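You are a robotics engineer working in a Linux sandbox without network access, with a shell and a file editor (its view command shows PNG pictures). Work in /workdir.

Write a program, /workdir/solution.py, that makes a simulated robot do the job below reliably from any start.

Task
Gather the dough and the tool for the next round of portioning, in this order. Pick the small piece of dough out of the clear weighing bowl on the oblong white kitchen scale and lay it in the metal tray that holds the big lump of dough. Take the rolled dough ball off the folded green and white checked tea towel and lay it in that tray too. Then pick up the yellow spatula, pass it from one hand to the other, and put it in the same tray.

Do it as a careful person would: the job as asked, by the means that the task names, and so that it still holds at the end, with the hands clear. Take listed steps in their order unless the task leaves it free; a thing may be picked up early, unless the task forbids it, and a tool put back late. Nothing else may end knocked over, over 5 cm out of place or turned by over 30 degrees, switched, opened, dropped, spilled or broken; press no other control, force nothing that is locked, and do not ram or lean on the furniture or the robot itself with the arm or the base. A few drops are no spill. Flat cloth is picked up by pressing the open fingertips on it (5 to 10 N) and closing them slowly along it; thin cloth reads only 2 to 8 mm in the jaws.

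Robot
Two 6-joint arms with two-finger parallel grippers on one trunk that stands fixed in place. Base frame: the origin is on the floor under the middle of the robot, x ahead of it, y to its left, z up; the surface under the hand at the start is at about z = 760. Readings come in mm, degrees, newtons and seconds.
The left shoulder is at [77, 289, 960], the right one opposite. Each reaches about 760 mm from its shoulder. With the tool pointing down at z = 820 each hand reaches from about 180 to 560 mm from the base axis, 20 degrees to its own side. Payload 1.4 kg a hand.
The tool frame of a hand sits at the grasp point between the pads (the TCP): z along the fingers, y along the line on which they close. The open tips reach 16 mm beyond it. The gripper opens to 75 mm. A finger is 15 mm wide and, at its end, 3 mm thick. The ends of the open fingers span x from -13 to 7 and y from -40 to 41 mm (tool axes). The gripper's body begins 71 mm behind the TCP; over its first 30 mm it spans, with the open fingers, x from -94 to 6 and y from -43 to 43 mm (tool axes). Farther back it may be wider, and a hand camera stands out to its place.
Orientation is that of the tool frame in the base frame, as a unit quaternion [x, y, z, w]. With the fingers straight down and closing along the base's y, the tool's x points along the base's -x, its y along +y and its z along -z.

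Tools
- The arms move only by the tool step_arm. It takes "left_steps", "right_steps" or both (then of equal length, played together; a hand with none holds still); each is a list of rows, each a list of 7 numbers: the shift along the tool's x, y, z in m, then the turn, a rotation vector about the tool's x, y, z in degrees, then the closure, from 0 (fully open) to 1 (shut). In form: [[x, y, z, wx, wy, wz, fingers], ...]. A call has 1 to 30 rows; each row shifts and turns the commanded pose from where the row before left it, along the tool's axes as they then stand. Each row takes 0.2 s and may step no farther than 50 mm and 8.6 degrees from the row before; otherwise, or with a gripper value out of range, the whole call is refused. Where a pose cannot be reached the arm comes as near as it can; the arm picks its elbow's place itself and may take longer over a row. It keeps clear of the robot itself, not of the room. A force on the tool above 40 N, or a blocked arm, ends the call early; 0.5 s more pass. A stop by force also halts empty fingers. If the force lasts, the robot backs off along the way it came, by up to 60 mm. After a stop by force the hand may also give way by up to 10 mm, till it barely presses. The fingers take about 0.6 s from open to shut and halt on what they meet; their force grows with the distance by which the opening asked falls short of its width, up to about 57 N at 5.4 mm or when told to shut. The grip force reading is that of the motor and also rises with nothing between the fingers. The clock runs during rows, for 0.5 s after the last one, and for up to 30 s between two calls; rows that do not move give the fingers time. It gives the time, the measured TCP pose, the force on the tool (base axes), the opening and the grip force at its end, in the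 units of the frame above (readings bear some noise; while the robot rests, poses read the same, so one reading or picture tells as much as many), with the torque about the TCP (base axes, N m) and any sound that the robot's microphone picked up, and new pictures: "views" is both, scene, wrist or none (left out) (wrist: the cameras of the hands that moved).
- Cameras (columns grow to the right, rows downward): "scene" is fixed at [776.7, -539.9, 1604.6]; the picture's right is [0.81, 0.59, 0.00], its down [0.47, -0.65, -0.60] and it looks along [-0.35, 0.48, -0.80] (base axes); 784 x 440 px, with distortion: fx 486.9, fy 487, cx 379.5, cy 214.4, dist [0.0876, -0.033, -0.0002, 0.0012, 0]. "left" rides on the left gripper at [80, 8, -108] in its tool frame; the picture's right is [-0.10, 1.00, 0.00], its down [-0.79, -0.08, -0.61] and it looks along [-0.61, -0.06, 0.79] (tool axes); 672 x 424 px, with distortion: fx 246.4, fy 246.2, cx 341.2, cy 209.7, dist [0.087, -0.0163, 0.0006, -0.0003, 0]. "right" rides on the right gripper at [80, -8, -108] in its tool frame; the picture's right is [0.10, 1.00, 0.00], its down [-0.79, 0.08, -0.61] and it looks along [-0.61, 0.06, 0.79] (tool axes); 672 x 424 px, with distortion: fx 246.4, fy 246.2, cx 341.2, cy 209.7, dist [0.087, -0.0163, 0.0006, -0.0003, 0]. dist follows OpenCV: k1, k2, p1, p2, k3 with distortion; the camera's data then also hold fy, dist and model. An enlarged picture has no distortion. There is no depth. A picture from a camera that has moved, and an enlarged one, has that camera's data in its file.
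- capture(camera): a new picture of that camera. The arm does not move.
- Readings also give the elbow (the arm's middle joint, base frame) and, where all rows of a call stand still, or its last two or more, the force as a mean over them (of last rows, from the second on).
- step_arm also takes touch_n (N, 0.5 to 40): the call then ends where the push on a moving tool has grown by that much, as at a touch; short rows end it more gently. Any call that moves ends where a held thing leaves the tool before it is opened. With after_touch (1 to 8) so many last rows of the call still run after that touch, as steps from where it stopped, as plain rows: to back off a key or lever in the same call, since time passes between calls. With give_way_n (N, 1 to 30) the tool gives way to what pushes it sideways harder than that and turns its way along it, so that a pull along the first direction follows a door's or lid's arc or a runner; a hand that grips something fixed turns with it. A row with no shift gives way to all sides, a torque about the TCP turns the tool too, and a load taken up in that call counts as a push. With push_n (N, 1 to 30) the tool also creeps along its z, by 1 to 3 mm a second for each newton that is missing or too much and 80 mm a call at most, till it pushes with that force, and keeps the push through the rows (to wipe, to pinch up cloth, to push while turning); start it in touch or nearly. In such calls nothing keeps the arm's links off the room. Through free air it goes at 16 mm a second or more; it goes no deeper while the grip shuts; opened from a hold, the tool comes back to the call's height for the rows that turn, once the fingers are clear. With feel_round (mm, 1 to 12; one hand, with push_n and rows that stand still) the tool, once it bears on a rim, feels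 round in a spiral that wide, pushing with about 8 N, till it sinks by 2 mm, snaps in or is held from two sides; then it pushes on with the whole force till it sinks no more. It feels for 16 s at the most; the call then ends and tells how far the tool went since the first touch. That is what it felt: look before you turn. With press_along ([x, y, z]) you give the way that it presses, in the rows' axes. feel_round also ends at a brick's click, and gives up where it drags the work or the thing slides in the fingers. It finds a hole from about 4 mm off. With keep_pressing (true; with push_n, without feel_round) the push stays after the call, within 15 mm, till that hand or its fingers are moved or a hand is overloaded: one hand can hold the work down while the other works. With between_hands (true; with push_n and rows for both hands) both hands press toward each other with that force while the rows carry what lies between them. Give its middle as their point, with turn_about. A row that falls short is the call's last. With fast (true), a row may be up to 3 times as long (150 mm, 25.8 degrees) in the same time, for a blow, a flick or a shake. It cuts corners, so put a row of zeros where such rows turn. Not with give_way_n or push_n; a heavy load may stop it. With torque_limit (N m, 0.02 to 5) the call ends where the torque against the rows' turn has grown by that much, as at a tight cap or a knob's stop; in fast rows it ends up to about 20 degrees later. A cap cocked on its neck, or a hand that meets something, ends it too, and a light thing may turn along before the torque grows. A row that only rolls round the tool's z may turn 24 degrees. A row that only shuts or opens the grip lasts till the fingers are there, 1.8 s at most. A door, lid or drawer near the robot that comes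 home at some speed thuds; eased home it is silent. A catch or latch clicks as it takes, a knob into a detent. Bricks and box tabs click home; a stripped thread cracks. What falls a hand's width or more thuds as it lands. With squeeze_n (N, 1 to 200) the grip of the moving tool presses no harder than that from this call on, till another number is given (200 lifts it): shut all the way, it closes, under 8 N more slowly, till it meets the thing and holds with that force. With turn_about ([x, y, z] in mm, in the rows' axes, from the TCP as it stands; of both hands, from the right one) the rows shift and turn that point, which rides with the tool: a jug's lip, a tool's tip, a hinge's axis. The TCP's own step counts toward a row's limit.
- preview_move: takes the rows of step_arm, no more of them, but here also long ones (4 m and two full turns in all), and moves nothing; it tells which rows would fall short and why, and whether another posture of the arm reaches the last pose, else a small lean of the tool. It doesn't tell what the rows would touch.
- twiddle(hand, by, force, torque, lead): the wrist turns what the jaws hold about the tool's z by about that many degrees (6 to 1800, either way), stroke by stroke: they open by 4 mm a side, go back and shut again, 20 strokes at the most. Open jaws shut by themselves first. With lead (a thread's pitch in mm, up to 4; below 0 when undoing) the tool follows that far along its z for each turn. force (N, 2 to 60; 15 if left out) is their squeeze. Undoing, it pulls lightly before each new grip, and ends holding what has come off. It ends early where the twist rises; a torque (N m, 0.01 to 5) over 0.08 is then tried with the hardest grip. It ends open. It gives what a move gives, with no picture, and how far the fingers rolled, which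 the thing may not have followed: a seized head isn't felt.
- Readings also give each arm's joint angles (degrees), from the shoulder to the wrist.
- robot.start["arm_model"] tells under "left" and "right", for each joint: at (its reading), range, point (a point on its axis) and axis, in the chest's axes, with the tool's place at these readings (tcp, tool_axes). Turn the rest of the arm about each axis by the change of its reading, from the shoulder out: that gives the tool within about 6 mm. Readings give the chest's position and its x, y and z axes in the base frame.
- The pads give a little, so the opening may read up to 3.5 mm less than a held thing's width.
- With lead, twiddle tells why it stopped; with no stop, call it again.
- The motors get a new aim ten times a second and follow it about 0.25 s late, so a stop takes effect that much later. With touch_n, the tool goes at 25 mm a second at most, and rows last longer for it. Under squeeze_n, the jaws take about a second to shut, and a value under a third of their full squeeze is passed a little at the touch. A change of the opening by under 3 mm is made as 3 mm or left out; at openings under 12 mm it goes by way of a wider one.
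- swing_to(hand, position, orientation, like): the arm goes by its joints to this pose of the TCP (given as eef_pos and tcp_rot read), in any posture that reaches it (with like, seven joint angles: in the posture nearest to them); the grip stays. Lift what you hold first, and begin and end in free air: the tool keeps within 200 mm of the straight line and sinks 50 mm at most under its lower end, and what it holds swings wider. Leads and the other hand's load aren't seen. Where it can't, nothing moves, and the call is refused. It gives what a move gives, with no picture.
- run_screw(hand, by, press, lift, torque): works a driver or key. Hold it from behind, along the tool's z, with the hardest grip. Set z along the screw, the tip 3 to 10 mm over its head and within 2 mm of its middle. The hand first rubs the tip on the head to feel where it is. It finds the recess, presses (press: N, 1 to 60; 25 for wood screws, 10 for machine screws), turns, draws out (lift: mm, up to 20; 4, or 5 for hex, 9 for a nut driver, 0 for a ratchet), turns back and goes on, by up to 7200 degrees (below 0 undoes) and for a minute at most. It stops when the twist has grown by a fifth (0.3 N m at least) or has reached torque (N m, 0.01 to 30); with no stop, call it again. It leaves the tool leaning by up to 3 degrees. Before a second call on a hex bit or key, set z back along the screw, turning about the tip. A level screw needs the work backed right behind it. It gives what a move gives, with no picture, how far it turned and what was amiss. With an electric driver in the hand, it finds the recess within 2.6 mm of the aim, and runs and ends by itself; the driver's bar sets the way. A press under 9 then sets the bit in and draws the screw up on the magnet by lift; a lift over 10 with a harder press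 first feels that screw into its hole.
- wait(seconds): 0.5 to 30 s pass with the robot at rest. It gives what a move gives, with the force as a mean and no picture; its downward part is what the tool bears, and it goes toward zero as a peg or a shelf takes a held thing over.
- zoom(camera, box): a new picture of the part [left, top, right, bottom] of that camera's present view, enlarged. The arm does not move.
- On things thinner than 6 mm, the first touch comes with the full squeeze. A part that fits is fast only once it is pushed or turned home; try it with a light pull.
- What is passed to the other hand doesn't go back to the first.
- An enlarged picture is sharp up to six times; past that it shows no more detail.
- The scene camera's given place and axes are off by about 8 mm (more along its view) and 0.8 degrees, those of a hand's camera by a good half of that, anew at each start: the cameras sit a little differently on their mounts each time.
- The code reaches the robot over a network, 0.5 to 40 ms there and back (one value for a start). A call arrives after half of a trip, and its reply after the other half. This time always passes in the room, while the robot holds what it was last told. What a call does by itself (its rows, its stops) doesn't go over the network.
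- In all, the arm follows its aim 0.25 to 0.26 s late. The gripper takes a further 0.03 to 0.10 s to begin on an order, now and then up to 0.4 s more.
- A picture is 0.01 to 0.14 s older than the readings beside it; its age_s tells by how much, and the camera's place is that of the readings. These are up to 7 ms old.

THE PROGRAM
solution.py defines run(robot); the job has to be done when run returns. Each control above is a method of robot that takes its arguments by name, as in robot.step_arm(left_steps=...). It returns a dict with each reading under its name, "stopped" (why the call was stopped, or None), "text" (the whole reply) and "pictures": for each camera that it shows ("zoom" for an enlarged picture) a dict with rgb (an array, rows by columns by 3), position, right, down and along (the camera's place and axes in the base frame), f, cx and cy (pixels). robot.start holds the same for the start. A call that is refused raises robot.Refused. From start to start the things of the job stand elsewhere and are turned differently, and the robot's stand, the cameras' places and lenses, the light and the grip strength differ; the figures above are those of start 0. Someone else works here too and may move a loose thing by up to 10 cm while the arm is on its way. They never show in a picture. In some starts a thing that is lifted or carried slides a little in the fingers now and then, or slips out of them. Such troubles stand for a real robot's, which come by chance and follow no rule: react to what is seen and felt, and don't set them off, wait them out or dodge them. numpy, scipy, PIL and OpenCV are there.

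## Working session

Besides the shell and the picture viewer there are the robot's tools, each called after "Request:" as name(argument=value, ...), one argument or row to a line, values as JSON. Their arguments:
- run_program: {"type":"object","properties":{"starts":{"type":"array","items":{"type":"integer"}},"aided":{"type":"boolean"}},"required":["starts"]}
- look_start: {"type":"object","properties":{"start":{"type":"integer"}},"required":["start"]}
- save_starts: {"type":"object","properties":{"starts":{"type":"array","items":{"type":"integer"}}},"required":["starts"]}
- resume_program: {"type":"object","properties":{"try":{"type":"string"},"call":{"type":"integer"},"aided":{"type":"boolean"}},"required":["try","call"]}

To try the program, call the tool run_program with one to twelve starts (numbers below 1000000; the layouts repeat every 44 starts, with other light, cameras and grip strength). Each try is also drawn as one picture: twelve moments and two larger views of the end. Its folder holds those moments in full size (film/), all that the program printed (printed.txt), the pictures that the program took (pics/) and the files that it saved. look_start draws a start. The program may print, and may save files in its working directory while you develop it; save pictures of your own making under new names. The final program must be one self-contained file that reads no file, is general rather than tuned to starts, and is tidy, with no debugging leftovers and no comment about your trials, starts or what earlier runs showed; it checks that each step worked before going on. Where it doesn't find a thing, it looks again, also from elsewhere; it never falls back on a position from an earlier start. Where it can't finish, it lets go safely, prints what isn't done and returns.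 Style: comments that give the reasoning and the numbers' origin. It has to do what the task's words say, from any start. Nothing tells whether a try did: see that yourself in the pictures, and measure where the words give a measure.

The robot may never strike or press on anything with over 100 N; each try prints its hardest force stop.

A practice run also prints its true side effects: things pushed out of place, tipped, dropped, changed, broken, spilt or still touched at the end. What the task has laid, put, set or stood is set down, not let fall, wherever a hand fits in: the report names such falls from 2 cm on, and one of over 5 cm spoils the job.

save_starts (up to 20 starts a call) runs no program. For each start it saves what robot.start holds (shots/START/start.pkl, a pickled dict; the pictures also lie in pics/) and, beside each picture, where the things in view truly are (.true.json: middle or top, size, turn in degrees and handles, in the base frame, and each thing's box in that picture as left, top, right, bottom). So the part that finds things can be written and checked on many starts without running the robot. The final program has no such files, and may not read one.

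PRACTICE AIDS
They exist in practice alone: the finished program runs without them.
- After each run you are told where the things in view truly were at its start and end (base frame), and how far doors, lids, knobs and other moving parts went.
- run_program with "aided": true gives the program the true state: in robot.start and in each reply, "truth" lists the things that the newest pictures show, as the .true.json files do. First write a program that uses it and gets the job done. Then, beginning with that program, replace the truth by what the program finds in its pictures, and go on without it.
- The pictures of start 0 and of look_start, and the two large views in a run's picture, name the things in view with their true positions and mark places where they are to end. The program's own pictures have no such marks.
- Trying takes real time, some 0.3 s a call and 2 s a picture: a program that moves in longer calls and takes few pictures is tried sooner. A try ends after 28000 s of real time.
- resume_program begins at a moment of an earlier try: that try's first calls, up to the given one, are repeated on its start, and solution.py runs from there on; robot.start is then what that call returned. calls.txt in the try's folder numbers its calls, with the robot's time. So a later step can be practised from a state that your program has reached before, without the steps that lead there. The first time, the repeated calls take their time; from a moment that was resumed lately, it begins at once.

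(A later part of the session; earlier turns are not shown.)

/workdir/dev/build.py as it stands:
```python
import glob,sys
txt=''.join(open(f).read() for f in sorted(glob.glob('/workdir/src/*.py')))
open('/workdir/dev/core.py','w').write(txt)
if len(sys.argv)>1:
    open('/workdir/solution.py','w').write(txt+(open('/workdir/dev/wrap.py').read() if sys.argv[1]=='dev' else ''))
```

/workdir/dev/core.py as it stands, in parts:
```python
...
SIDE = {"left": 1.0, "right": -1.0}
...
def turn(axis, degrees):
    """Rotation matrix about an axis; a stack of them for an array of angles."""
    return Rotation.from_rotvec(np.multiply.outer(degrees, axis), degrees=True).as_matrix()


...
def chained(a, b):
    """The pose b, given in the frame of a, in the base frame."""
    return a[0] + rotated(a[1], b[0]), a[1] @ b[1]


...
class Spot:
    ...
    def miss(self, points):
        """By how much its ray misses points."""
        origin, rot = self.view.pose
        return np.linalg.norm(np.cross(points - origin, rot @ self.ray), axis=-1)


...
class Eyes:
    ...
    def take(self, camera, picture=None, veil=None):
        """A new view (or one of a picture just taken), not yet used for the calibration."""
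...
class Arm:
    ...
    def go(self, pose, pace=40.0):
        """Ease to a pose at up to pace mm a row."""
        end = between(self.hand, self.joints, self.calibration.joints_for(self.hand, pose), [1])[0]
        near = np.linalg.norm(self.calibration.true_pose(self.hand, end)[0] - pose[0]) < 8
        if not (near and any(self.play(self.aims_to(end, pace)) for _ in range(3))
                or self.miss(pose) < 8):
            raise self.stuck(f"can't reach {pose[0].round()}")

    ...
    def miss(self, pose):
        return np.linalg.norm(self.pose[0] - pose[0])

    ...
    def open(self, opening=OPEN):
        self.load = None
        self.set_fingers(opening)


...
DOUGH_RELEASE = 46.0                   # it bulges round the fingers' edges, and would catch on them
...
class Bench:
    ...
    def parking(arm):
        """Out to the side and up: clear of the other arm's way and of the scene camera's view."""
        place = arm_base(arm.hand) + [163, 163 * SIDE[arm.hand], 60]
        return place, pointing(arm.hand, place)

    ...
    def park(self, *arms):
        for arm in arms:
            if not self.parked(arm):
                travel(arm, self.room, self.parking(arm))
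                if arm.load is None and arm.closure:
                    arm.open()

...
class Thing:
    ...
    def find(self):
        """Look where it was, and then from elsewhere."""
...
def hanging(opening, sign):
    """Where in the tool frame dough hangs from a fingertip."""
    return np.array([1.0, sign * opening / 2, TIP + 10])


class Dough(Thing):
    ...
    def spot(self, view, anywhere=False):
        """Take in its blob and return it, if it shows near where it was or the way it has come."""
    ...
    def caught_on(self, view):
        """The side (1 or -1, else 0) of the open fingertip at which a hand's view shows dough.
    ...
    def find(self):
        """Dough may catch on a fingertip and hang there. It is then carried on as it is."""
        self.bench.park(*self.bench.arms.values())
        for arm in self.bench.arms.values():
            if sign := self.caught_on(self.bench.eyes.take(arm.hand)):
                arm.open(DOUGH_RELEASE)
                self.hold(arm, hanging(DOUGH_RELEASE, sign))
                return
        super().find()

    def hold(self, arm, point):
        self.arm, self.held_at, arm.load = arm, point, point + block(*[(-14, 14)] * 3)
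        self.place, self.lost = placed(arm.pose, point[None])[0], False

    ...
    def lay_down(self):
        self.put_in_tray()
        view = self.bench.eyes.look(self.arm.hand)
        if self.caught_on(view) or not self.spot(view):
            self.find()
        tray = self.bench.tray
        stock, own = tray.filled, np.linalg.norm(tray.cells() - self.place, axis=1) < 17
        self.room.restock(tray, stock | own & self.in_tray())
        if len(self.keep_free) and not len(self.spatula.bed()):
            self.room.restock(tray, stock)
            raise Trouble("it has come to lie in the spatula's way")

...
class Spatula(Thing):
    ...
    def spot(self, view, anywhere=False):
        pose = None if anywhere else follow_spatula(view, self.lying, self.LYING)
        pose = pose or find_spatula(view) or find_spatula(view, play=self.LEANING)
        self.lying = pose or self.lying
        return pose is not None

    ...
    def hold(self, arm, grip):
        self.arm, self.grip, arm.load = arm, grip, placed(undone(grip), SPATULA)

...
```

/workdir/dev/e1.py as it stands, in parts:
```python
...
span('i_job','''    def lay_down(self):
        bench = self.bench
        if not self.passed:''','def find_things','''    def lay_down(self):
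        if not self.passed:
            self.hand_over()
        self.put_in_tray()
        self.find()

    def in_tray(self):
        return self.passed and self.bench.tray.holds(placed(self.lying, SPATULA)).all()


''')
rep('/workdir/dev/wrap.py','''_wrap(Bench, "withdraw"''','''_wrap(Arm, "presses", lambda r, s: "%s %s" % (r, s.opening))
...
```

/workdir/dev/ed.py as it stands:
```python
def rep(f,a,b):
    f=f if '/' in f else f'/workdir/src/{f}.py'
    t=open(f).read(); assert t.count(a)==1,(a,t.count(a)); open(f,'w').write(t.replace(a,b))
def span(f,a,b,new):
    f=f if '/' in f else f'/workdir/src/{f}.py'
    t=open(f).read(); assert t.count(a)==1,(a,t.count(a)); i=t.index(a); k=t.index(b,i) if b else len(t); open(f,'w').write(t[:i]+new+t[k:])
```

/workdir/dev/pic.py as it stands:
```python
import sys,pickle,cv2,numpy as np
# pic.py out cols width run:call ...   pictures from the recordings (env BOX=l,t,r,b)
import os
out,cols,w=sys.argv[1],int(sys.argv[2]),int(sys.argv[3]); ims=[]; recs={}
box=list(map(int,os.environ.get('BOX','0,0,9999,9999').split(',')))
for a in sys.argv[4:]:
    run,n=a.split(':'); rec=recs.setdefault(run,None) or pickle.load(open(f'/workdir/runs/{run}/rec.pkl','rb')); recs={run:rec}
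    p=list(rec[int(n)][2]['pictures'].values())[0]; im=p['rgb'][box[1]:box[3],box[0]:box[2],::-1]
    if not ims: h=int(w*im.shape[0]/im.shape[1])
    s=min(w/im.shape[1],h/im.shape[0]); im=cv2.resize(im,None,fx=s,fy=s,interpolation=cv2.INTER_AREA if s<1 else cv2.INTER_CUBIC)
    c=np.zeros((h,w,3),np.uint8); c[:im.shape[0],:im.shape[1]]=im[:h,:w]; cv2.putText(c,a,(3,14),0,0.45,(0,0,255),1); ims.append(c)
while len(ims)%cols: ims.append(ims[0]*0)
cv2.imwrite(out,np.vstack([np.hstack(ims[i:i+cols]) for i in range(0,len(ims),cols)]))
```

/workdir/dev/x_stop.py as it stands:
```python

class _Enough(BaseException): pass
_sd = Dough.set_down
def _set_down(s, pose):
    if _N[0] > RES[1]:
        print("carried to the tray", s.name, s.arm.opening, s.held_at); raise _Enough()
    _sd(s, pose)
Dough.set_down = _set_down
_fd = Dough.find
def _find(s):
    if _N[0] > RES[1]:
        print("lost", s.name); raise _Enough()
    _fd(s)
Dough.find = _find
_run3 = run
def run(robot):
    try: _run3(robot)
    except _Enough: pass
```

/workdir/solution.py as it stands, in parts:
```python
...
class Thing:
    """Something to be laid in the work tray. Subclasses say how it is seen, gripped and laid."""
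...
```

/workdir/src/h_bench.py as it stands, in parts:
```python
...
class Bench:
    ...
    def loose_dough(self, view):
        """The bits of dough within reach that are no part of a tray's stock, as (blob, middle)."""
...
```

```bash
cd /workdir; grep -vE "   step|go    |capture" runs/064_start298/log.txt | awk -F'[][]' '$2>55 && $2<165' | cut -c1-190
```

```text
[58] follow_grip True [-1.4  0.   8.8] err [-1.4 -4.4  3.4] (0.1s)
[58] plan_dough_place 0.8 right [ 373.6 -537.8  785.8] tilt 0 q [-43.  41.  94.  42.  -1. -54.] held [-1.4  0.   8.8] (0.1s)
[61] travel right [ 373.6 -537.8  825.8] tilt 0 q [-43.  37.  91.  49.  -1. -54.] miss [-0.6  2.  -0.5] (0.1s)
[62] look ('scene', 34, 20) (0.3s)
[62] fit tray scene reach 4 -> [ 442. -492.   49.] 0.62  (0.2s)
[62] fit tray scene reach 110 -> [ 442. -492.   49.] 0.62  (1.0s)
[64] follow_grip True [ 0.3  0.  10. ] err [-4.9 -3.   0.9] (0.1s)
[64] plan_dough_place 0.4 right [ 367.1 -546.7  787. ] tilt 0 q [-34.  41.  94.  42.  -1.  56.] held [ 0.3  0.  10. ] (0.1s)
[67] settle right miss [-0.9  2.  -1.3] rot [-0.1  0.1 -0.2] (0.0s)
[73] look ('right', 15, 0) (0.1s)
[74] travel right [ 223. -463. 1020.] tilt 0 q [-46.  -1.  96.  82.  -1.   1.] miss [-0.2 -0.7  1.2] (0.0s)
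[79] plan_pass left give [ 1.8 -0.  13.3] take [40.5 -0.  -8.6] meet [450.   0. 895.] (1.0s)
[79] withdraw  (0.0s)
[81] follow_grip False [ 1. 23. 26.] err [ 61.2 -16.  209.7] (0.1s)
[81] withdraw  (0.0s)
[86] look ('scene', 37, 21) (0.2s)
[86] spot the piece of dough scene True mark None used False [ 366.2 -544.3  773.5] err [-1.8 -2.3  2.5] (0.0s)
[86] plan_dough_grip inf  radius 12.1 focus [-15.8   0.3   0. ] (0.0s)
[86] plan_dough_place inf  held [-0.5  0.   9. ] (0.0s)
[86] plan_dough_grip 0.2 right [ 365.7 -544.3  782.5] tilt 0 q [-35.  44.  90.  43.  -1.  33.] radius 12.1 focus [-15.8   0.3   0. ] crowd 0.0 open 38 (0.1s)
[86] plan_dough_place 1.1 right [ 373.5 -538.8  786. ] tilt 0 q [-43.  41.  94.  42.  -1. -54.] held [-0.5  0.   9. ] (0.1s)
[87] travel right [ 354.9 -506.5 1010. ] tilt 10 q [-35.  18.  75.  73.  -1.   1.] miss [-0.  -0.9 -0.5] (0.0s)
[89] look ('right', 23, 10) (0.1s)
[89] spot the piece of dough right True mark 37 used True [ 365.8 -543.1  773.5] err [-2.2 -1.1  2.5] size 15.6 slim 1.92 (0.0s)
[89] plan_dough_grip inf  radius 11.3 focus [-17.1  -5.8   0. ] (0.0s)
[89] plan_dough_place inf  held [-0.5  0.   9. ] (0.0s)
[89] plan_dough_grip 0.2 right [ 365.3 -543.3  782.5] tilt 0 q [-34.  42.  94.  41.  -1.  51.] radius 11.3 focus [-17.1  -5.8   0. ] crowd 0.0 open 37 (0.1s)
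[89] plan_dough_place 0.9 right [ 373.5 -538.8  786. ] tilt 0 q [-43.  42.  94.  42.  -1. -54.] held [-0.5  0.   9. ] (0.1s)
[90] travel right [ 365.3 -543.3  892.5] tilt 0 q [-34.  32.  83.  62.  -1.  51.] miss [-0.5  1.8  0.4] (0.0s)
[93] spot the piece of dough right True mark 37 used True [ 365.2 -543.7  773.1] err [-2.8 -1.7  2.1] size 14.9 slim 2.03 (0.0s)
[96] spot the piece of dough right True mark 37 used True [ 364.8 -544.3  772.4] err [-3.2 -2.3  1.4] size 14.8 slim 2.03 (0.0s)
[99] spot the piece of dough right True mark 37 used True [ 364.9 -544.4  772.3] err [-3.1 -2.4  1.3] size 14.7 slim 2.03 (0.0s)
[100] settle right miss [-1.2  0.2  1.4] rot [ 0.2 -0.3 -0.1] (0.0s)
[105] presses True 13.2 (0.0s)
[107] follow_grip True [-0.8  0.  10.9] err [-3.  -3.  -0.7] (0.1s)
[110] follow_grip True [-1.2  0.  10.6] err [-2.3 -1.9  1.6] (0.1s)
[110] plan_dough_place 0.4 right [ 373.6 -538.1  787.6] tilt 0 q [-43.  41.  94.  42.  -1. -54.] held [-1.2  0.  10.6] (0.1s)
[112] travel right [ 373.6 -538.1  827.6] tilt 0 q [-43.  37.  91.  49.  -1. -54.] miss [-1.7 -0.9 -1.5] (0.0s)
[113] look ('scene', 33, 21) (0.2s)
[113] fit tray scene reach 4 -> [ 441. -491.   49.] 0.61  (0.1s)
[113] fit tray scene reach 110 -> [ 441. -491.   49.] 0.61  (0.6s)
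[115] follow_grip True [ 0.   0.  11.5] err [-4.  -1.8  0.6] (0.1s)
[115] plan_dough_place 0.4 right [ 366.9 -546.8  788.5] tilt 0 q [-34.  41.  94.  42.  -1.  56.] held [ 0.   0.  11.5] (0.1s)
[118] settle right miss [ 1.1  2.  -0.2] rot [ 0.2 -0.2 -0.2] (0.1s)
[124] look ('right', 15, 3) (0.1s)
[124] spot the piece of dough right True mark 38 used True [ 367.2 -541.4  773.5] err [-2.8 -1.4  1.5] size 15.1 slim 2.39 (0.0s)
[124] plan_pass left give [ 1.8 -0.  13.3] take [40.5 -0.  -8.6] meet [450.   0. 895.] (1.1s)
[124] deliver the piece of dough done (11.5s)
[124] plan_dough_grip 81.7 left [ 173.1 -423.   793.4] tilt 66 q [-79.  86.  29.  -2. -15. -13.] radius 13.0 focus [0. 0. 0.] crowd 75.0 open 40 (0.1s)
[124] plan_dough_place inf  held [-0.5  0.   9. ] (0.0s)
[124] plan_dough_grip 5.4 right [ 173.6 -434.4  795.3] tilt 6 q [-51.  12. 142.  30.  -1.   2.] radius 13.0 focus [0. 0. 0.] crowd 0.0 open 40 (0.5s)
[124] plan_dough_place 3.6 right [ 409.8 -465.   785.9] tilt 5 q [-29.  39.  98.  35.  -1. -26.] held [-0.5  0.   9. ] (0.1s)
[125] travel right [ 259.4 -393.  1010. ] tilt 0 q [-25.  -3. 101.  79.  -1.   1.] miss [-1.  -2.2 -0.5] (0.0s)
[127] look ('right', 26, 11) (0.1s)
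[127] spot the dough ball right True mark 10 used True [ 173.3 -433.6  785.8] err [-3.7 -2.6 -0.2] size 15.1 slim 1.06 (0.0s)
[127] plan_dough_grip 82.2 left [ 173.8 -423.3  793.9] tilt 66 q [-79.  86.  28.  -1. -15. -13.] radius 14.7 focus [-3.7  3.2  0. ] crowd 74.7 open 44 (0.1s)
[127] plan_dough_place inf  held [-0.5  0.   9. ] (0.0s)
[127] plan_dough_grip 5.4 right [ 174.3 -434.7  795.6] tilt 6 q [-51.  12. 141.  30.  -1.   2.] radius 14.7 focus [-3.7  3.2  0. ] crowd 0.0 open 43 (0.5s)
[127] plan_dough_place 4.0 right [ 483.6 -397.2  786. ] tilt 0 q [-8. 49. 79. 48. -1. 56.] held [-0.5  0.   9. ] (0.1s)
[128] travel right [ 174.3 -434.7  905.6] tilt 6 q [-51.  -4. 127.  60.  -1.   2.] miss [-0.5  0.3  0.5] (0.0s)
[131] spot the dough ball right True mark 10 used False [ 173.3 -433.6  785.8] err [-3.7 -2.6 -0.2] (0.0s)
[134] spot the dough ball right False mark 10 used False [ 173.3 -433.6  785.8] err [-3.7 -2.6 -0.2] (0.0s)
[137] spot the dough ball right False mark 10 used False [ 173.3 -433.6  785.8] err [-3.7 -2.6 -0.2] (0.0s)
[140] settle right miss [-0.1  0.2  2. ] rot [-0.1  0.  -0.3] (0.0s)
[146] presses True 23.4 (0.0s)
[148] follow_grip False [-0.2 -0.  12.7] err [-3.  -3.2 -0.4] (0.1s)
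[151] follow_grip True [-2.9  0.  10.9] err [-2.9 -2.   0.6] (0.1s)
[151] plan_dough_place 3.5 right [ 409.1 -463.4  787.9] tilt 0 q [-28.  42.  92.  43.  -1. -26.] held [-2.9  0.  10.9] (0.1s)
[154] travel right [ 409.1 -463.4  827.9] tilt 0 q [-28.  38.  89.  50.  -1. -26.] miss [-1.1  0.8 -0.5] (0.1s)
[155] look ('scene', 23, 14) (0.1s)
[155] fit tray scene reach 4 -> [ 439.  -492.    48.5] 0.63  (0.1s)
[155] fit tray scene reach 110 -> [ 439.  -492.    48.5] 0.63  (0.4s)
[157] follow_grip True [-4.4  0.   9.9] err [-1.7 -2.9  0.4] (0.1s)
[157] plan_dough_place 2.9 right [ 416.9 -453.8  786.9] tilt 0 q [-29.  40.  96.  41.  -1. -54.] held [-4.4  0.   9.9] (0.1s)
[159] settle right miss [-0.2 -0.5  1. ] rot [-0.   0.3  0.1] (0.0s)
```

```bash
cd /workdir; awk -F'[][]' '$2>66 && $2<82' runs/064_start298/log.txt | cut -c1-170; python dev/pic.py dev/m2.png 2 672 064_start298:73 064_start298:76 064_start298:78 064_start298:81
```

```text
[67]    step r 11 rows -> [ 368.5 -550.5  785.4] F [ 3.8 -3.4 -1.4] w 17.1 gf 0.0 
[67] go       miss [-0.9  2.  -1.3] (0.0s)
[67] settle right miss [-0.9  2.  -1.3] rot [-0.1  0.1 -0.2] (0.0s)
[68]    step r 4 rows -> [ 368.  -550.4  785.7] F [ 2.5 -2.  -1.4] w 46.2 gf 0.1 
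[69]    step r 8 rows -> [ 369.8 -551.5  809.5] F [ 0.4  0.3 -1.7] w 46.2 gf 0.1 
[69] go       miss [ 1.8 -1.  -0.9] (0.0s)
[70]    step r 8 rows -> [ 370.7 -551.6  854.2] F [ 2.2 -0.7 -2. ] w 46.2 gf 0.0 
[70] go       miss [ 0.9  0.1 -1.2] (0.0s)
[71]    step r 4 rows -> [ 371.3 -551.6  855.9] F [ 1.9 -1.4 -1.2] w 75.0 gf 0.0 
[73]    capture right
[73] look ('right', 15, 0) (0.1s)
[74]    step r 17 rows -> [ 221.8 -470.2 1019.6] F [ 0.9 -0.2 -0.8] w 75.0 gf 0.1 
[74] go       miss [-0.2 -0.7  1.2] (0.0s)
[74] travel right [ 223. -463. 1020.] tilt 0 q [-46.  -1.  96.  82.  -1.   1.] miss [-0.2 -0.7  1.2] (0.0s)
[76]    capture left
[78]    capture right
[79]    step r 4 rows -> [ 221.7 -470.4 1019.9] F [ 0.2  0.1 -1.5] w 45.0 gf 0.2 
[79] plan_pass left give [ 1.8 -0.  13.3] take [40.5 -0.  -8.6] meet [450.   0. 895.] (1.0s)
[79] withdraw  (0.0s)
[81]    capture right
[81] follow_grip False [ 1. 23. 26.] err [ 61.2 -16.  209.7] (0.1s)
[81] withdraw  (0.0s)
```

View /workdir/dev/m2.png

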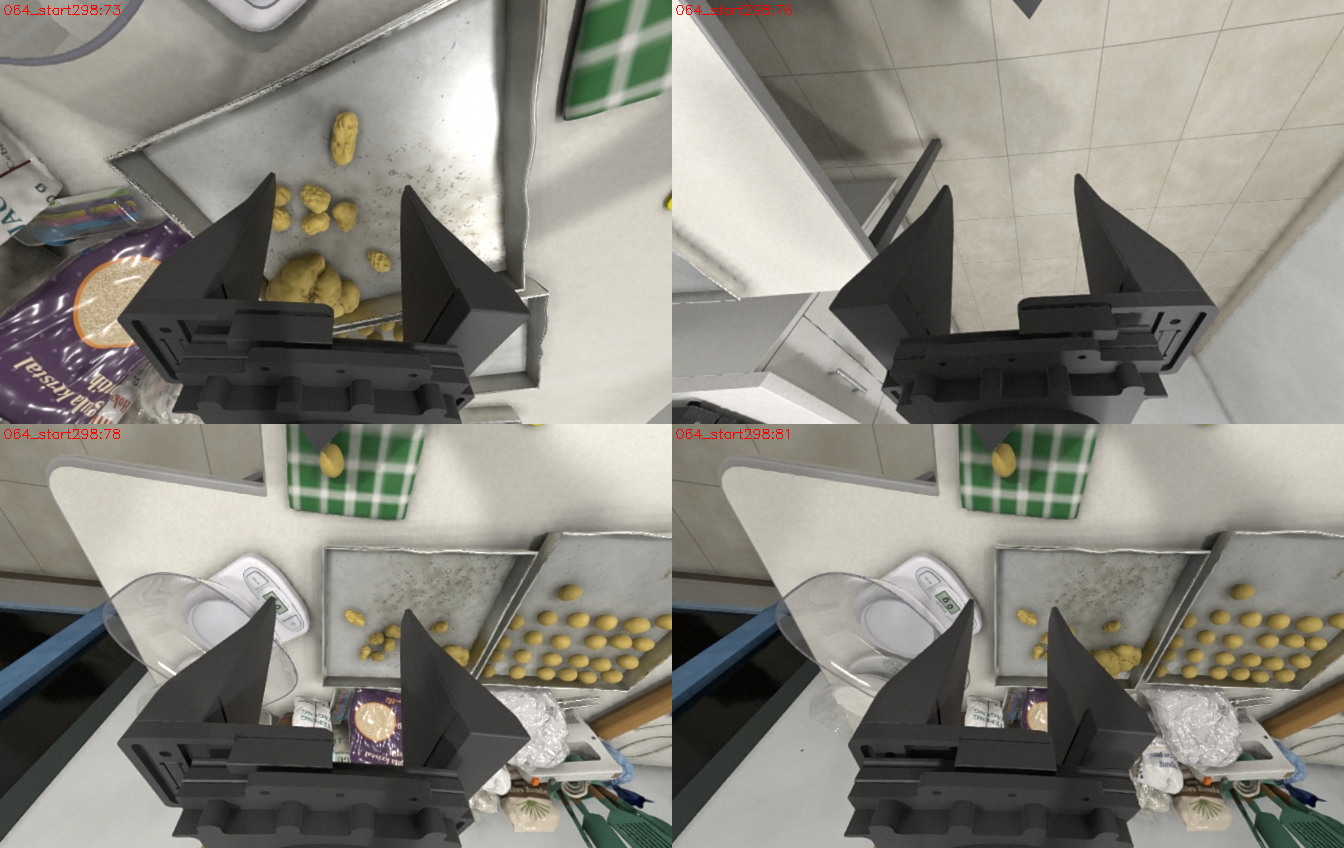

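```bash
cd /workdir; sed -n 1,215p src/f_move.py; grep -l "doesn't lie in the tray" runs/0[4-6]*/printed.txt
```

```text
# ---------------------------------------------------------------- moving

def dead_band(q):
    """By how many degrees friction keeps each joint behind its aim: up to 10 mm at the tips.

    Fitted to moves in free air, less 15 %, so that a joint rather stops short than overshoots.
    """
    return 0.85 * ([0.18, 0.17, 0.5, 0.2, 0.3, 0.27]
                   + abs(gravity_torques(q)) * [0, 0.07, 0.01, 0.13, 0, 0])


def between(hand, start, end, t):
    """The joints at the shares t of the way between two postures.

    The TCP goes round the arm's base, out and up at even rates, so it never sags on the way.
    """
    ends = forward_kinematics(hand, np.array([start, end]))[0] - arm_base(hand)
    polar = np.column_stack([atan2(ends[:, 1], ends[:, 0]), np.hypot(*ends.T[:2]), ends[:, 2]])
    azimuth, out, up = (polar[0] + np.outer(t, polar[1] - polar[0])).T
    places = arm_base(hand) + np.column_stack([out * cos(azimuth), out * sin(azimuth), up])
    rots = forward_kinematics(hand, start + np.outer(t, end - start))[1]
    q = inverse_kinematics(hand, (places, rots))
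    # Out of reach the elbow stays bent; its neighbours make up for that, or the tips would dip.
    q += np.outer((LOWEST[2] - 3 - q[:, 2]).clip(0), [0, -0.49, 1, -0.51, 0, 0])
    return q.clip(np.minimum(LOWEST - 3, start), np.maximum(HIGHEST + 3, start))


def steps_along(hand, path):
    """The shifts (m) and turns of step_arm's rows that lead the tool along a path of joints."""
    places, rots = forward_kinematics(hand, path)
    shifts, turns = chained(undone((places[:-1], rots[:-1])), (places[1:], rots[1:]))
    return np.hstack([shifts / 1000, Rotation.from_matrix(turns).as_rotvec(degrees=True)])


def rows_needed(steps, shift, angle):
    """How many rows of at most a shift and an angle each step takes."""
    return (np.linalg.norm(steps.reshape(-1, 2, 3), axis=2) / [shift / 1000, angle]).max(1)


def closure_for(opening):
    return float(1 - min(opening, OPEN) / OPEN)


class Arm:
    """One arm, moved by true poses."""

    def __init__(self, robot, calibration, hand):
        self.robot, self.calibration, self.hand = robot, calibration, hand
        self.joints, self.opening = joints_read(robot.start, hand), OPEN
        self.aim, self.closure = self.joints, 0.0      # what was last commanded
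        self.lead = np.zeros(6)        # where each joint's aim is meant to be in its dead band
        self.cut_short = False         # whether the last call ended before its last row
        self.borne = 0.0               # the upward force on the tool
        self.load = None               # points of what it holds, in the tool frame
        self.stuck_in = []             # poses from which it couldn't go on

    @property
    def pose(self):
        return self.calibration.true_pose(self.hand, self.joints)

    def stuck(self, how):
        self.stuck_in.append(self.pose)
        return Trouble(f"the {self.hand} arm {how}")

    def spare(self, pose):
        return spare_travel(self.calibration.joints_for(self.hand, pose))

    def shifted(self, pose, shift=0.0):
        """The pose shifted, and tilted away from the arm's base as far as the reach requires."""
        x, y, _ = pose[0] - arm_base(self.hand)
        rots = turn(unit(np.array([y, -x, 0])), np.arange(0.0, 30)) @ pose[1]
        spare = self.spare((pose[0] + shift, rots))
        return pose[0] + shift, rots[np.minimum(spare, 0).argmax()]

    def above(self, pose, height):
        """A pose to come down from or to rise to.

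        Far out it lies a little inward. All joints then keep turning one way, whatever small
        corrections are made, and the elbow stays bent: straight, its friction can read as 40 N.
        """
        stretch = np.interp(self.calibration.joints_for(self.hand, pose)[2], [50, 80], [0.3, 0])
        return self.shifted(pose, height * (Z - stretch * unit((pose[0] - arm_base(self.hand))
                                                               * [1, 1, 0])))

    def play(self, aims, **options):
        """Command joints one after another, and rest a row, so that the arm has settled.

        Returns False if the call ended early without a mishap, as when a row fell short.
        """
        path = [self.aim]
        for aim in (*aims, aims[-1]):  # a row may take 50 mm and 8.6 degrees
            parts = int(rows_needed(steps_along(self.hand, np.array([path[-1], aim])), 45, 8)[0])
            path += list(np.linspace(path[-1], aim, parts + 2)[1:])
        rows = [[*step, self.closure] for step in steps_along(self.hand, np.array(path)).tolist()]
        for first in range(0, len(rows), 30):
            reply = self.robot.step_arm(**{self.hand + "_steps": rows[first:first + 30]}, **options)
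            self.aim = self.joints = joints_read(reply, self.hand)
            self.opening = reply[self.hand + "_gripper_width"]
            self.borne = reply[self.hand + "_force"][2]
            # Dough that yields to closing fingers is reported as lost; the camera will tell.
            stop = reply["stopped"]
            if stop or any("out of reach" in key for key in reply):
                self.cut_short = True
                if stop and not ("squeeze_n" in options and "left the tool" in stop):
                    raise self.stuck(f"was {stop}")
                return False
        self.aim, self.cut_short = self.trued(aims[-1]), False
        return True

    def trued(self, aim):
        """The aim, corrected by where the joints have come to rest.

        Rows are relative, so the aim is only known to 1 mm and 0.1 degrees. At full stretch that
        is several degrees of the elbow, much more than the dead band leaves open. A call that is
        cut short may leave the robot's own aim 30 times as far from where the arm stands.
        """
        steps = slopes(lambda q: steps_along(self.hand, np.array([aim, q]))[0], aim)
        doubt = np.linalg.inv(steps) * ([0.001] * 3 + [0.1] * 3) * (30 if self.cut_short else 1)
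        cov, band = doubt @ doubt.T, dead_band(aim)
        surprise = self.joints + self.lead * band - aim
        return aim + cov @ np.linalg.solve(cov + np.diag((0.7 * band) ** 2), surprise)

    def aims_to(self, end, pace):
        """Aims that bring the joints to end with the least jerk, since the soft arm rings.

        A joint that turns round only moves once its aim has crossed the dead band, so the aim
        jumps across. It never lies beyond the band, so what the tips meet is pressed lightly.
        """
        way = steps_along(self.hand, between(self.hand, self.joints, end, np.linspace(0, 1, 20)))
        t = np.linspace(0, 1, int(1.9 * rows_needed(way, pace, 2 + pace / 6).sum()) + 4)
        path = between(self.hand, self.joints, end, t ** 3 * (10 - 15 * t + 6 * t * t))
        leads = [(self.aim - self.joints) / dead_band(self.joints)]
        for change, band in zip(np.diff(path, axis=0), dead_band(path[1:])):
            leads.append((leads[-1].clip(-1, 1) + 20 * change / band).clip(-1, 1))
        self.lead = leads[-1]
        return (path + leads * dead_band(path))[1:]

    def go(self, pose, pace=40.0):
        """Ease to a pose at up to pace mm a row."""
        end = between(self.hand, self.joints, self.calibration.joints_for(self.hand, pose), [1])[0]
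        near = np.linalg.norm(self.calibration.true_pose(self.hand, end)[0] - pose[0]) < 8
        if not (near and any(self.play(self.aims_to(end, pace)) for _ in range(3))
                or self.miss(pose) < 8):
            raise self.stuck(f"can't reach {pose[0].round()}")

    def rest(self):
        """Let the hand come to rest: stretched out, it still nods by 6 degrees as a move ends."""
        self.joints = joints_read(self.robot.wait(seconds=0.5), self.hand)

    def miss(self, pose):
        return np.linalg.norm(self.pose[0] - pose[0])

    def settle(self, pose, within=2.0):
        """Creep to a pose. Friction lets the arm stop some mm off, so try up to three times."""
        for _ in range(3):
            self.go(pose, pace=8)
            if self.miss(pose) < within:
                break
        if self.miss(pose) > 10:
            raise self.stuck(f"is held up {self.miss(pose):.0f} mm short")

    def free_tips(self):
        """After a descent, rise until the tips bear on nothing, where they would drag.

        In free air, friction reads as up to 4 N after a descent, and about 1 N after a rise.
        """
        for friction in (4.5, 2.0, 2.0, 2.0):
            if self.borne < friction:
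                break
            self.go(self.shifted(self.pose, 2.5 * Z), pace=8)

    def set_fingers(self, opening, **options):
        """Open or close to a width, and return the width at which the fingers stop."""
        self.closure = closure_for(opening)
        self.play([self.aim] * 3, **options)
        return self.opening

    def presses(self):
        """Whether the fingers press on anything at all.

        The grip force reads 0.08 N (rms) while they are slack, and about 0.3 N on dough.
        """
        forces = (self.robot.wait(seconds=0.5)[self.hand + "_grasp_force"] for _ in range(8))
        return any(total > 8 * 0.16 ** 2 for total in itertools.accumulate(f * f for f in forces))

    def open(self, opening=OPEN):
        self.load = None
        self.set_fingers(opening)


# ---------------------------------------------------------------- keeping clear

HAND = np.vstack(hand_parts(0.0))
SPREAD = np.zeros_like(HAND)           # how each point moves for a mm of opening
SPREAD[:2 * len(finger(0, 1)), 1] = np.repeat([0.5, -0.5], len(finger(0, 1)))
# The room that each point needs: the tips come close to the surface, while 2 degrees of doubt
# and the rims' own few mm make it a centimetre for the body.
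NEEDS = np.interp(np.linalg.norm(HAND - TIP * Z, axis=1), [8, 30, 70], [1.0, 4.0, 10.0])


class Tray:
    """A tray's lie, and where there is dough in it (on a grid that moves with the tray)."""
    CELLS = np.column_stack(combinations(*[np.arange(-128.0, 129, 2)] * 2, [0.0]))

    def __init__(self, lie, views):
        self.lie, self.filled = lie, np.zeros(len(self.CELLS), bool)
        self.take_stock(views)

    def cells(self):
        return placed(level_pose(self.lie, TRAY_FLOOR + DOUGH_MIDDLE), self.CELLS)

    def take_stock(self, views):
        """Dough hides the floor behind it, so it counts where most views agree on it."""
        shown = np.array([view.shows(self.cells()) for view in views])
runs/064_start298/printed.txt
```

```bash
cd /workdir; cat > /tmp/e.py <<'E'
from ed import *
span('i_job','''        self.bench.park(*self.bench.arms.values())
        for arm in self.bench.arms.values():
            if sign := self.caught_on(''','''        super().find()''','''        bench = self.bench
        bench.park(*bench.arms.values())
        for arm in bench.arms.values():
            if sign := self.caught_on(bench.eyes.take(arm.hand)):
                # The lump may show behind a tip too, but it doesn't come along as the hand rolls.
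                arm.go(chained(arm.pose, (0 * Z, turn(Z, -70 * SIDE[arm.hand]))), pace=20)
                if sign == self.caught_on(bench.eyes.take(arm.hand)):
                    arm.open(DOUGH_RELEASE)
                    self.hold(arm, hanging(DOUGH_RELEASE, sign))
                    return
                arm.go(bench.parking(arm))
''')
E
cd dev; PYTHONPATH=. python /tmp/e.py; cd ..; awk 'length>100' src/*.py; cat dev/res.sh dev/x_resume.py
```

```text
#!/bin/bash
cd /workdir; python dev/build.py dev; echo "RES=(\"$1\",$2)" >> solution.py; cat dev/x_resume.py dev/x_stop.py >> solution.py


_OLD = _pk.load(open("/workdir/runs/%s/rec.pkl" % RES[0], "rb"))
class _Hybrid:
    def __init__(s, robot): s._r, s.start, s.Refused, s.n = robot, _OLD[0][2], robot.Refused, 0
    def __getattr__(s, name):
        def call(**k):
            s.n += 1
            if s.n > RES[1]: return getattr(s._r, name)(**k)
            assert _OLD[s.n][0] == name, (s.n, name, _OLD[s.n][0])
            return _OLD[s.n][2]
        return call
_run2 = run
def run(robot): _run2(_Hybrid(robot))
```

```bash
cd /workdir; cat dev/x_stop.py; dev/res.sh 064_start298 71
```

```text
class _Enough(BaseException): pass
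_sd = Dough.set_down
def _set_down(s, pose):
    if _N[0] > RES[1]:
        print("carried to the tray", s.name, s.arm.opening, s.held_at); raise _Enough()
    _sd(s, pose)
Dough.set_down = _set_down
_fd = Dough.find
def _find(s):
    if _N[0] > RES[1]:
        print("lost", s.name); raise _Enough()
    _fd(s)
Dough.find = _find
_run3 = run
def run(robot):
    try: _run3(robot)
    except _Enough: pass
```

Request:
resume_program(
  try="064_start298",
  call=71,
  aided=true,
)

```text
start 298: the program ran to its end; ended at 179 s after 2 calls; force stops 0; side effects: none; picture: runs/065_start298/film.png
truly, at the start (base frame, mm): dough piece middle [288.0, -692.0, 812.0]; work tray top [443.0, -487.0, 763.0], turned -131.0 degrees; dough ball middle [177.0, -431.0, 786.0]; spatula middle [232.0, -179.0, 763.0], turned -48.0 degrees; work tray middle [443.0, -487.0, 774.0], turned -131.0 degrees; folded tea towel middle [177.0, -396.0, 768.0], turned -135.0 degrees; dough piece middle [480.0, -440.0, 770.0]; dough ball middle [538.0, -259.0, 773.0]; dough piece middle [439.0, -504.0, 773.0]; dough ball middle [545.0, -337.0, 774.0]; dough piece middle [432.0, -539.0, 771.0]; dough ball middle [570.0, -295.0, 774.0]; dough piece middle [457.0, -528.0, 772.0]; scale zero button middle [215.0, -609.0, 787.0], slid to -0.0 (shut 0.0, open 2.0); dough ball middle [580.0, -367.0, 773.0]; scale power button middle [302.0, -622.0, 787.0], slid to -0.0 (shut 0.0, open 2.0)
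truly, at the end (base frame, mm): dough piece middle [368.0, -542.0, 771.0]; work tray top [443.0, -487.0, 763.0], turned -131.0 degrees; dough ball middle [177.0, -431.0, 786.0]; spatula middle [232.0, -179.0, 763.0], turned -48.0 degrees; work tray middle [443.0, -487.0, 774.0], turned -131.0 degrees; dough piece middle [432.0, -539.0, 771.0]; dough piece middle [439.0, -504.0, 773.0]; dough piece middle [448.0, -577.0, 770.0]; dough piece middle [457.0, -528.0, 772.0]; scale power button middle [302.0, -622.0, 787.0], slid to -0.0 (shut 0.0, open 2.0); dough piece middle [470.0, -562.0, 771.0]; dough piece middle [480.0, -440.0, 770.0]; scale zero button middle [215.0, -609.0, 787.0], slid to -0.0 (shut 0.0, open 2.0); dough lump middle [551.0, -489.0, 780.0]; kitchen scale middle [248.0, -677.0, 780.0], turned 171.0 degrees; weighing bowl middle [243.0, -703.0, 833.0], turned 172.0 degrees
truly, parts that move: scale zero button slides from 0 (shut) to 2 (open) mm: -0 at the start, -0 to -0 on the way, -0 at the end; scale power button slides from 0 (shut) to 2 (open) mm: -0 at the start, -0 to -0 on the way, -0 at the end
lost the piece of dough
```

```bash
cd /workdir; python dev/build.py dev; echo 'RES=("064_start298",71)' >> solution.py; cat dev/x_resume.py >> solution.py; cat >> solution.py <<'E'
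class _Enough(BaseException): pass
_dl = Thing.deliver
def _deliver(s):
    _dl(s); print("delivered", s.name, s.place); raise _Enough()
Thing.deliver = _deliver
_run3 = run
def run(robot):
    try: _run3(robot)
    except _Enough: pass
E
```

```text
(no output)
```

Request:
resume_program(
  try="064_start298",
  call=71,
  aided=true,
)

```text
start 298: the program ran to its end; ended at 197 s after 12 calls; force stops 0; side effects: none; picture: runs/066_start298/film.png
truly, at the start (base frame, mm): dough piece middle [288.0, -692.0, 812.0]; work tray top [443.0, -487.0, 763.0], turned -131.0 degrees; dough ball middle [177.0, -431.0, 786.0]; spatula middle [232.0, -179.0, 763.0], turned -48.0 degrees; work tray middle [443.0, -487.0, 774.0], turned -131.0 degrees; folded tea towel middle [177.0, -396.0, 768.0], turned -135.0 degrees; dough piece middle [480.0, -440.0, 770.0]; dough ball middle [538.0, -259.0, 773.0]; dough piece middle [439.0, -504.0, 773.0]; dough ball middle [545.0, -337.0, 774.0]; dough piece middle [432.0, -539.0, 771.0]; dough ball middle [570.0, -295.0, 774.0]; dough piece middle [457.0, -528.0, 772.0]; scale zero button middle [215.0, -609.0, 787.0], slid to -0.0 (shut 0.0, open 2.0); dough ball middle [580.0, -367.0, 773.0]; scale power button middle [302.0, -622.0, 787.0], slid to -0.0 (shut 0.0, open 2.0)
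truly, at the end (base frame, mm): dough piece middle [368.0, -542.0, 771.0]; work tray top [443.0, -487.0, 763.0], turned -131.0 degrees; dough ball middle [177.0, -431.0, 786.0]; spatula middle [232.0, -179.0, 763.0], turned -48.0 degrees; work tray middle [443.0, -487.0, 774.0], turned -131.0 degrees; folded tea towel middle [177.0, -396.0, 768.0], turned -135.0 degrees; scale zero button middle [215.0, -609.0, 787.0], slid to -0.0 (shut 0.0, open 2.0); scale power button middle [302.0, -622.0, 787.0], slid to -0.0 (shut 0.0, open 2.0); weighing bowl middle [243.0, -703.0, 833.0], turned 172.0 degrees; dough piece middle [439.0, -504.0, 773.0]; kitchen scale middle [248.0, -677.0, 780.0], turned 171.0 degrees; dough piece middle [432.0, -539.0, 771.0]; dough piece middle [457.0, -528.0, 772.0]; dough piece middle [448.0, -577.0, 770.0]; dough piece middle [480.0, -440.0, 770.0]; dough piece middle [470.0, -562.0, 771.0]
truly, parts that move: scale zero button slides from 0 (shut) to 2 (open) mm: -0 at the start, -0 to -0 on the way, -0 at the end; scale power button slides from 0 (shut) to 2 (open) mm: -0 at the start, -0 to -0 on the way, -0 at the end
delivered the piece of dough [ 366.2 -544.3  773.5]
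```

```bash
cd /workdir; awk -F'[][]' '$2>71' runs/066_start298/log.txt | cut -c1-170; cat > /tmp/e.py <<'E'
from ed import *
rep('i_job','''        if self.caught_on(view) or not self.spot(view):
''','''        stayed = any(blob.miss(self.place) < 15 for blob, _ in self.bench.loose_dough(view))
        if not stayed and self.caught_on(view) or not self.spot(view):
''')
E
cd dev; PYTHONPATH=. python /tmp/e.py; cd ..; awk 'length>100' src/*.py; sed -n '/def stances/,/def search/p' src/h_bench.py; for r in 064_start43 064_start210; do grep -E "travel|learn" runs/$r/log.txt | sed -n 24,52p | cut -c1-120; done
```

```text
[73]    capture right
[73] look ('right', 14, 0) (0.1s)
[74]    step r 17 rows -> [ 222.2 -470.2 1020.8] F [ 0.8  1.  -0.6] w 75.0 gf 0.0 
[74] go       miss [ 0.  -0.9  1.9] (0.0s)
[74] travel right [ 223. -463. 1020.] tilt 0 q [-46.  -1.  96.  82.  -1.   1.] miss [ 0.  -0.9  1.9] (0.0s)
[76]    capture left
[78]    capture right
[79]    step r 28 rows -> [ 219.8 -469.4 1020.9] F [ 2.2 -1.8  1.6] w 75.0 gf 0.0 
[79] go       miss [-0.1  1.5 -0.4] (0.0s)
[81]    capture right
[82]    step r 19 rows -> [ 222.1 -469.2 1017.8] F [-1.8  1.5 -1.1] w 75.0 gf 0.1 
[82] go       miss [ 0.   0.  -1.1] (0.0s)
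[83]    capture scene
[83] look ('scene', 36, 22) (0.2s)
[83] spot the piece of dough scene True mark None used False [ 366.2 -544.3  773.5] err [-1.8 -2.3  2.5] (0.0s)
[83] plan_pass left give [ 1.8 -0.  13.3] take [40.5 -0.  -8.6] meet [450.   0. 895.] (1.1s)
[83] deliver the piece of dough done (7.0s)
    def stances(self, hand, sights):
        """A hand's views of the points sights(), from one stance after another."""
        arm = self.arms[hand]
        for stance in STANCES:
            self.move(arm, plan_look(arm, self.first[hand], sights(), *stance))
            yield self.eyes.take(hand)

    def study(self, hand, sights):
        """Let a hand look until three of its views show five landmarks; tell whether they do."""
        more = self.stances(hand, sights)
        views = [self.first[hand], *itertools.islice(more, 3)]
        self.eyes.find_fingertips(views)
        for view in sorted(views, key=lambda v: -sum(spot.whole for spot in v.spots)):
            self.eyes.learn(view)
        self.views += views
        while sum(view.camera == hand and len(view.paired) >= 5 for view in self.views) < 3:
            if (view := next(more, None)) is None:
                return False
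            self.eyes.learn(view)
            self.views.append(view)
        return True

    def study_spatula(self):
        """From afar the balls merge into rows, so a hand may find too few landmarks.

        The spatula can't be mistaken: the surer hand makes landmarks of its ends for the other,
        which may then recognise more in its earlier views too.
        """
        ends = placed(self.find_spatula(), SPATULA_ENDS)
        for hand in sorted(SIDE, key=self.calibration.doubt):
            for view in self.stances(hand, lambda: np.vstack(ends + 10 * CIRCLE[:, None])):
                self.eyes.learn(view)
                self.views.append(view)
        for view in self.views:
            if not view.paired:
                self.calibration.sight(view)

    def calibrate(self):
        """Let each hand look at the landmarks until its errors are known."""
        calibration = self.calibration
        self.park(*self.arms.values())
        self.views.append(self.eyes.take("scene"))
        self.eyes.learn(self.views[0])
        if len(calibration.marks) < 5:
            raise Trouble("the scene camera shows neither the towel nor the dough balls")
        # Balls that merge in the scene's picture are worth a look too. The hand that is nearer
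        # goes first, and finds more landmarks for the other.
        dough = [spot.at(TRAY_FLOOR) for spot in self.views[0].spots if spot.kind == "dough"]
        enough = [self.study(hand, lambda: np.vstack([calibration.marks, *dough]))
                  for hand in sorted(SIDE, reverse=bool(calibration.marks[:, 1].mean() < 0))]
        if not all(enough):
            self.study_spatula()
        for hand in SIDE:
            if calibration.unsure(hand):
                raise Trouble(f"the {hand} hand's camera recognises nothing on the table")
        self.eyes.refreshed(self.views)

    def search(self, what, find):
[32] learn ('left', 14, 7, 22, [2.0, 1.02]) (0.1s)
[34] travel left [ 223.  463. 1020.] tilt 0 q [44.  3. 92. 88.  0.  1.] miss [ 0.4 -1.   0.3] (0.0s)
[35] travel right [ 267.8 -180.   970. ] tilt 0 q [ 29.   4. 103.  75.   1.   1.] miss [-0.2  0.8 -0.6] (0.0s)
[37] learn ('right', 12, 4, 22, [2.0, 1.0]) (0.2s)
[38] travel right [ 240.2 -173.8  940. ] tilt 25 q [ 30. -22. 131.  53.  18.  49.] miss [-0.4 -0.6 -1. ] (0.0s)
[40] learn ('right', 1, 0, 22, [2.0, 1.02]) (0.2s)
[42] travel right [ 291.8 -237.9  940. ] tilt 18 q [ 17.  -8. 120.  60. -14. -48.] miss [ 0.4 -0.6 -0.8] (0.0s)
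[44] learn ('right', 18, 8, 24, [2.0, 1.01]) (0.0s)
[45] travel right [ 267.8 -180.  1000. ] tilt 20 q [ 29. -15. 113.  64.   2.   1.] miss [-0.2  0.4 -0.1] (0.0s)
[47] learn ('right', 11, 3, 24, [2.0, 0.98]) (0.2s)
[48] travel right [ 243.9 -145.7  940. ] tilt 20 q [ 52. -21. 133.  50.  -2.  69.] miss [-0.8 -1.2  0.1] (0.0s)
[50] learn ('right', 2, 0, 24, [2.0, 0.99]) (0.3s)
[52] travel right [ 243.9 -145.7  940. ] tilt 0 q [ 29.  -3. 117.  68.   2. -70.] miss [-0.5 -0.5 -0.6] (0.0s)
[54] learn ('right', 10, 4, 24, [2.0, 1.0]) (0.1s)
[55] travel right [ 223. -463. 1020.] tilt 0 q [-45.   1.  94.  87.   1.  -0.] miss [-0.3 -0.9  2.7] (0.0s)
[56] travel left [270.  -63.7 970. ] tilt 10 q [-59.  37.  56.  79.  -0.  -1.] miss [ 0.8 -0.3  0.5] (0.0s)
[58] learn ('left', 9, 0, 24, [2.0, 1.0]) (0.2s)
[59] travel left [335.3 -93.2 940. ] tilt 25 q [-56.  38.  63.  62.  15.  46.] miss [-2.6 -0.  -0.3] (0.0s)
[61] learn ('left', 7, 0, 24, [2.01, 1.0]) (0.0s)
[62] travel left [ 262.9 -135.   940. ] tilt 25 q [-62.  38.  63.  62. -16. -47.] miss [ 0.1  1.6 -2.6] (0.0s)
[64] learn ('left', 8, 4, 26, [1.54, 1.0]) (0.2s)
[65] travel left [ 270.   -63.7 1000. ] tilt 20 q [-59.  26.  66.  71.  -1.  -1.] miss [ 1.2  0.2 -2.9] (0.0s)
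[67] learn ('left', 13, 4, 26, [1.37, 1.0]) (0.2s)
[68] travel left [335.3 -93.2 940. ] tilt 10 q [-49.  44.  52.  77.  -1.  74.] miss [ 0.2 -1.6  1.3] (0.0s)
[70] learn ('left', 8, 0, 26, [1.38, 1.0]) (0.0s)
[72] travel left [ 254.4 -116.9  940. ] tilt 10 q [-70.  37.  63.  73.   1. -75.] miss [ 1.2  0.9 -1.4] (0.0s)
[74] learn ('left', 6, 4, 26, [1.28, 1.0]) (0.2s)
[76] travel left [ 223.  463. 1020.] tilt 0 q [43.  4. 91. 88.  0.  1.] miss [-1.8 -1.6 -2.4] (0.0s)
[78] travel right [ 246.  -698.8 1010. ] tilt 20 q [-65.  31.  57.  73.   1.   1.] miss [ 2.3 -0.3 -1.3] (0.0s)
[32] learn ('left', 22, 11, 33, [1.22, 1.0]) (0.1s)
[34] travel left [ 223.  463. 1020.] tilt 0 q [45.  2. 94. 83.  1. -1.] miss [ 0.8 -1.  -0.2] (0.0s)
[35] travel right [ 256.6 -162.3  970. ] tilt 10 q [ 37.  -8. 113.  62.  -2.  -1.] miss [-1.4 -1.9  0.2] (0.0s)
[37] learn ('right', 9, 3, 33, [1.21, 0.98]) (0.1s)
[38] travel right [ 272.5 -243.1  940. ] tilt 25 q [ 12. -25. 133.  49.  15.  48.] miss [-1.  -0.1  0.4] (0.0s)
[40] learn ('right', 9, 6, 35, [1.21, 0.97]) (0.2s)
[41] travel right [ 299.1 -279.1  940. ] tilt 18 q [  9. -10. 122.  56. -16. -48.] miss [ 1.4 -0.6  0.3] (0.0s)
[43] learn ('right', 23, 10, 36, [1.2, 0.94]) (0.0s)
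[44] travel right [ 241.3 -215.5 1000. ] tilt 20 q [ 27. -26. 120.  63.  -1.  -1.] miss [0.5 0.5 0.3] (0.0s)
[46] learn ('right', 14, 5, 36, [1.2, 0.88]) (0.1s)
[47] travel right [ 250.5 -190.   940. ] tilt 0 q [ 43.  -9. 122.  64.  -0.  68.] miss [-1.7  0.3 -0.7] (0.0s)
[49] learn ('right', 3, 2, 36, [1.2, 0.88]) (0.1s)
[51] travel right [ 240.2 -173.8  940. ] tilt 0 q [ 26.  -9. 122.  64.  -1. -70.] miss [-0.9 -0.8 -0.3] (0.0s)
[53] learn ('right', 17, 5, 36, [1.19, 0.9]) (0.1s)
[54] travel right [ 223. -463. 1020.] tilt 0 q [-46.  -1.  96.  81.  -1.   1.] miss [ 0.9 -0.8  0.8] (0.0s)
[56] travel left [246.  -98.8 970. ] tilt 10 q [-66.  41.  51.  77.   0.  -0.] miss [ 0.4 -0.5 -3.6] (0.0s)
[58] learn ('left', 14, 3, 36, [1.12, 0.88]) (0.1s)
[59] travel left [ 320.  -150.3  940. ] tilt 25 q [-62.  48.  48.  63.  15.  45.] miss [-1.6  2.3 -6.3] (0.0s)
[61] learn ('left', 8, 0, 36, [1.13, 0.88]) (0.0s)
[62] travel left [ 279.8 -171.3  940. ] tilt 33 q [-64.  36.  71.  42. -16. -47.] miss [ 0.1  1.  -2.5] (0.0s)
[64] learn ('left', 17, 11, 39, [0.92, 0.87]) (0.2s)
[65] travel left [ 246.   -98.8 1000. ] tilt 20 q [-65.  29.  65.  64.  -1.  -1.] miss [ 0.3 -0.9 -2.8] (0.0s)
[67] learn ('left', 21, 7, 39, [0.83, 0.87]) (0.2s)
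[68] travel left [246.  -98.8 940. ] tilt 0 q [-60.  41.  59.  78.  -1.  73.] miss [-0.5  2.9 -3.4] (0.0s)
[70] learn ('left', 9, 3, 39, [0.83, 0.87]) (0.2s)
[72] travel left [ 279.8 -171.3  940. ] tilt 10 q [-70.  56.  32.  79.   0. -76.] miss [-0.4  0.5 -3.2] (0.0s)
[74] learn ('left', 11, 6, 39, [0.75, 0.87]) (0.2s)
[76] travel left [ 223.  463. 1020.] tilt 0 q [45.  2. 96. 81. -0. -1.] miss [ 0.9 -0.9 -2. ] (0.0s)
[78] travel right [ 260.  -646.4 1010. ] tilt 10 q [-61.  29.  59.  78.  -1.   1.] miss [ 1.9  0.1 -0.4] (0.0s)
```

```bash
cd /workdir; python dev/pic.py dev/m2.png 3 600 064_start43:37 064_start43:40 064_start43:44 064_start43:47 064_start43:50 064_start43:54 064_start43:58 064_start43:61 064_start43:64 064_start43:67 064_start43:70 064_start43:74
```

```text
(no output)
```

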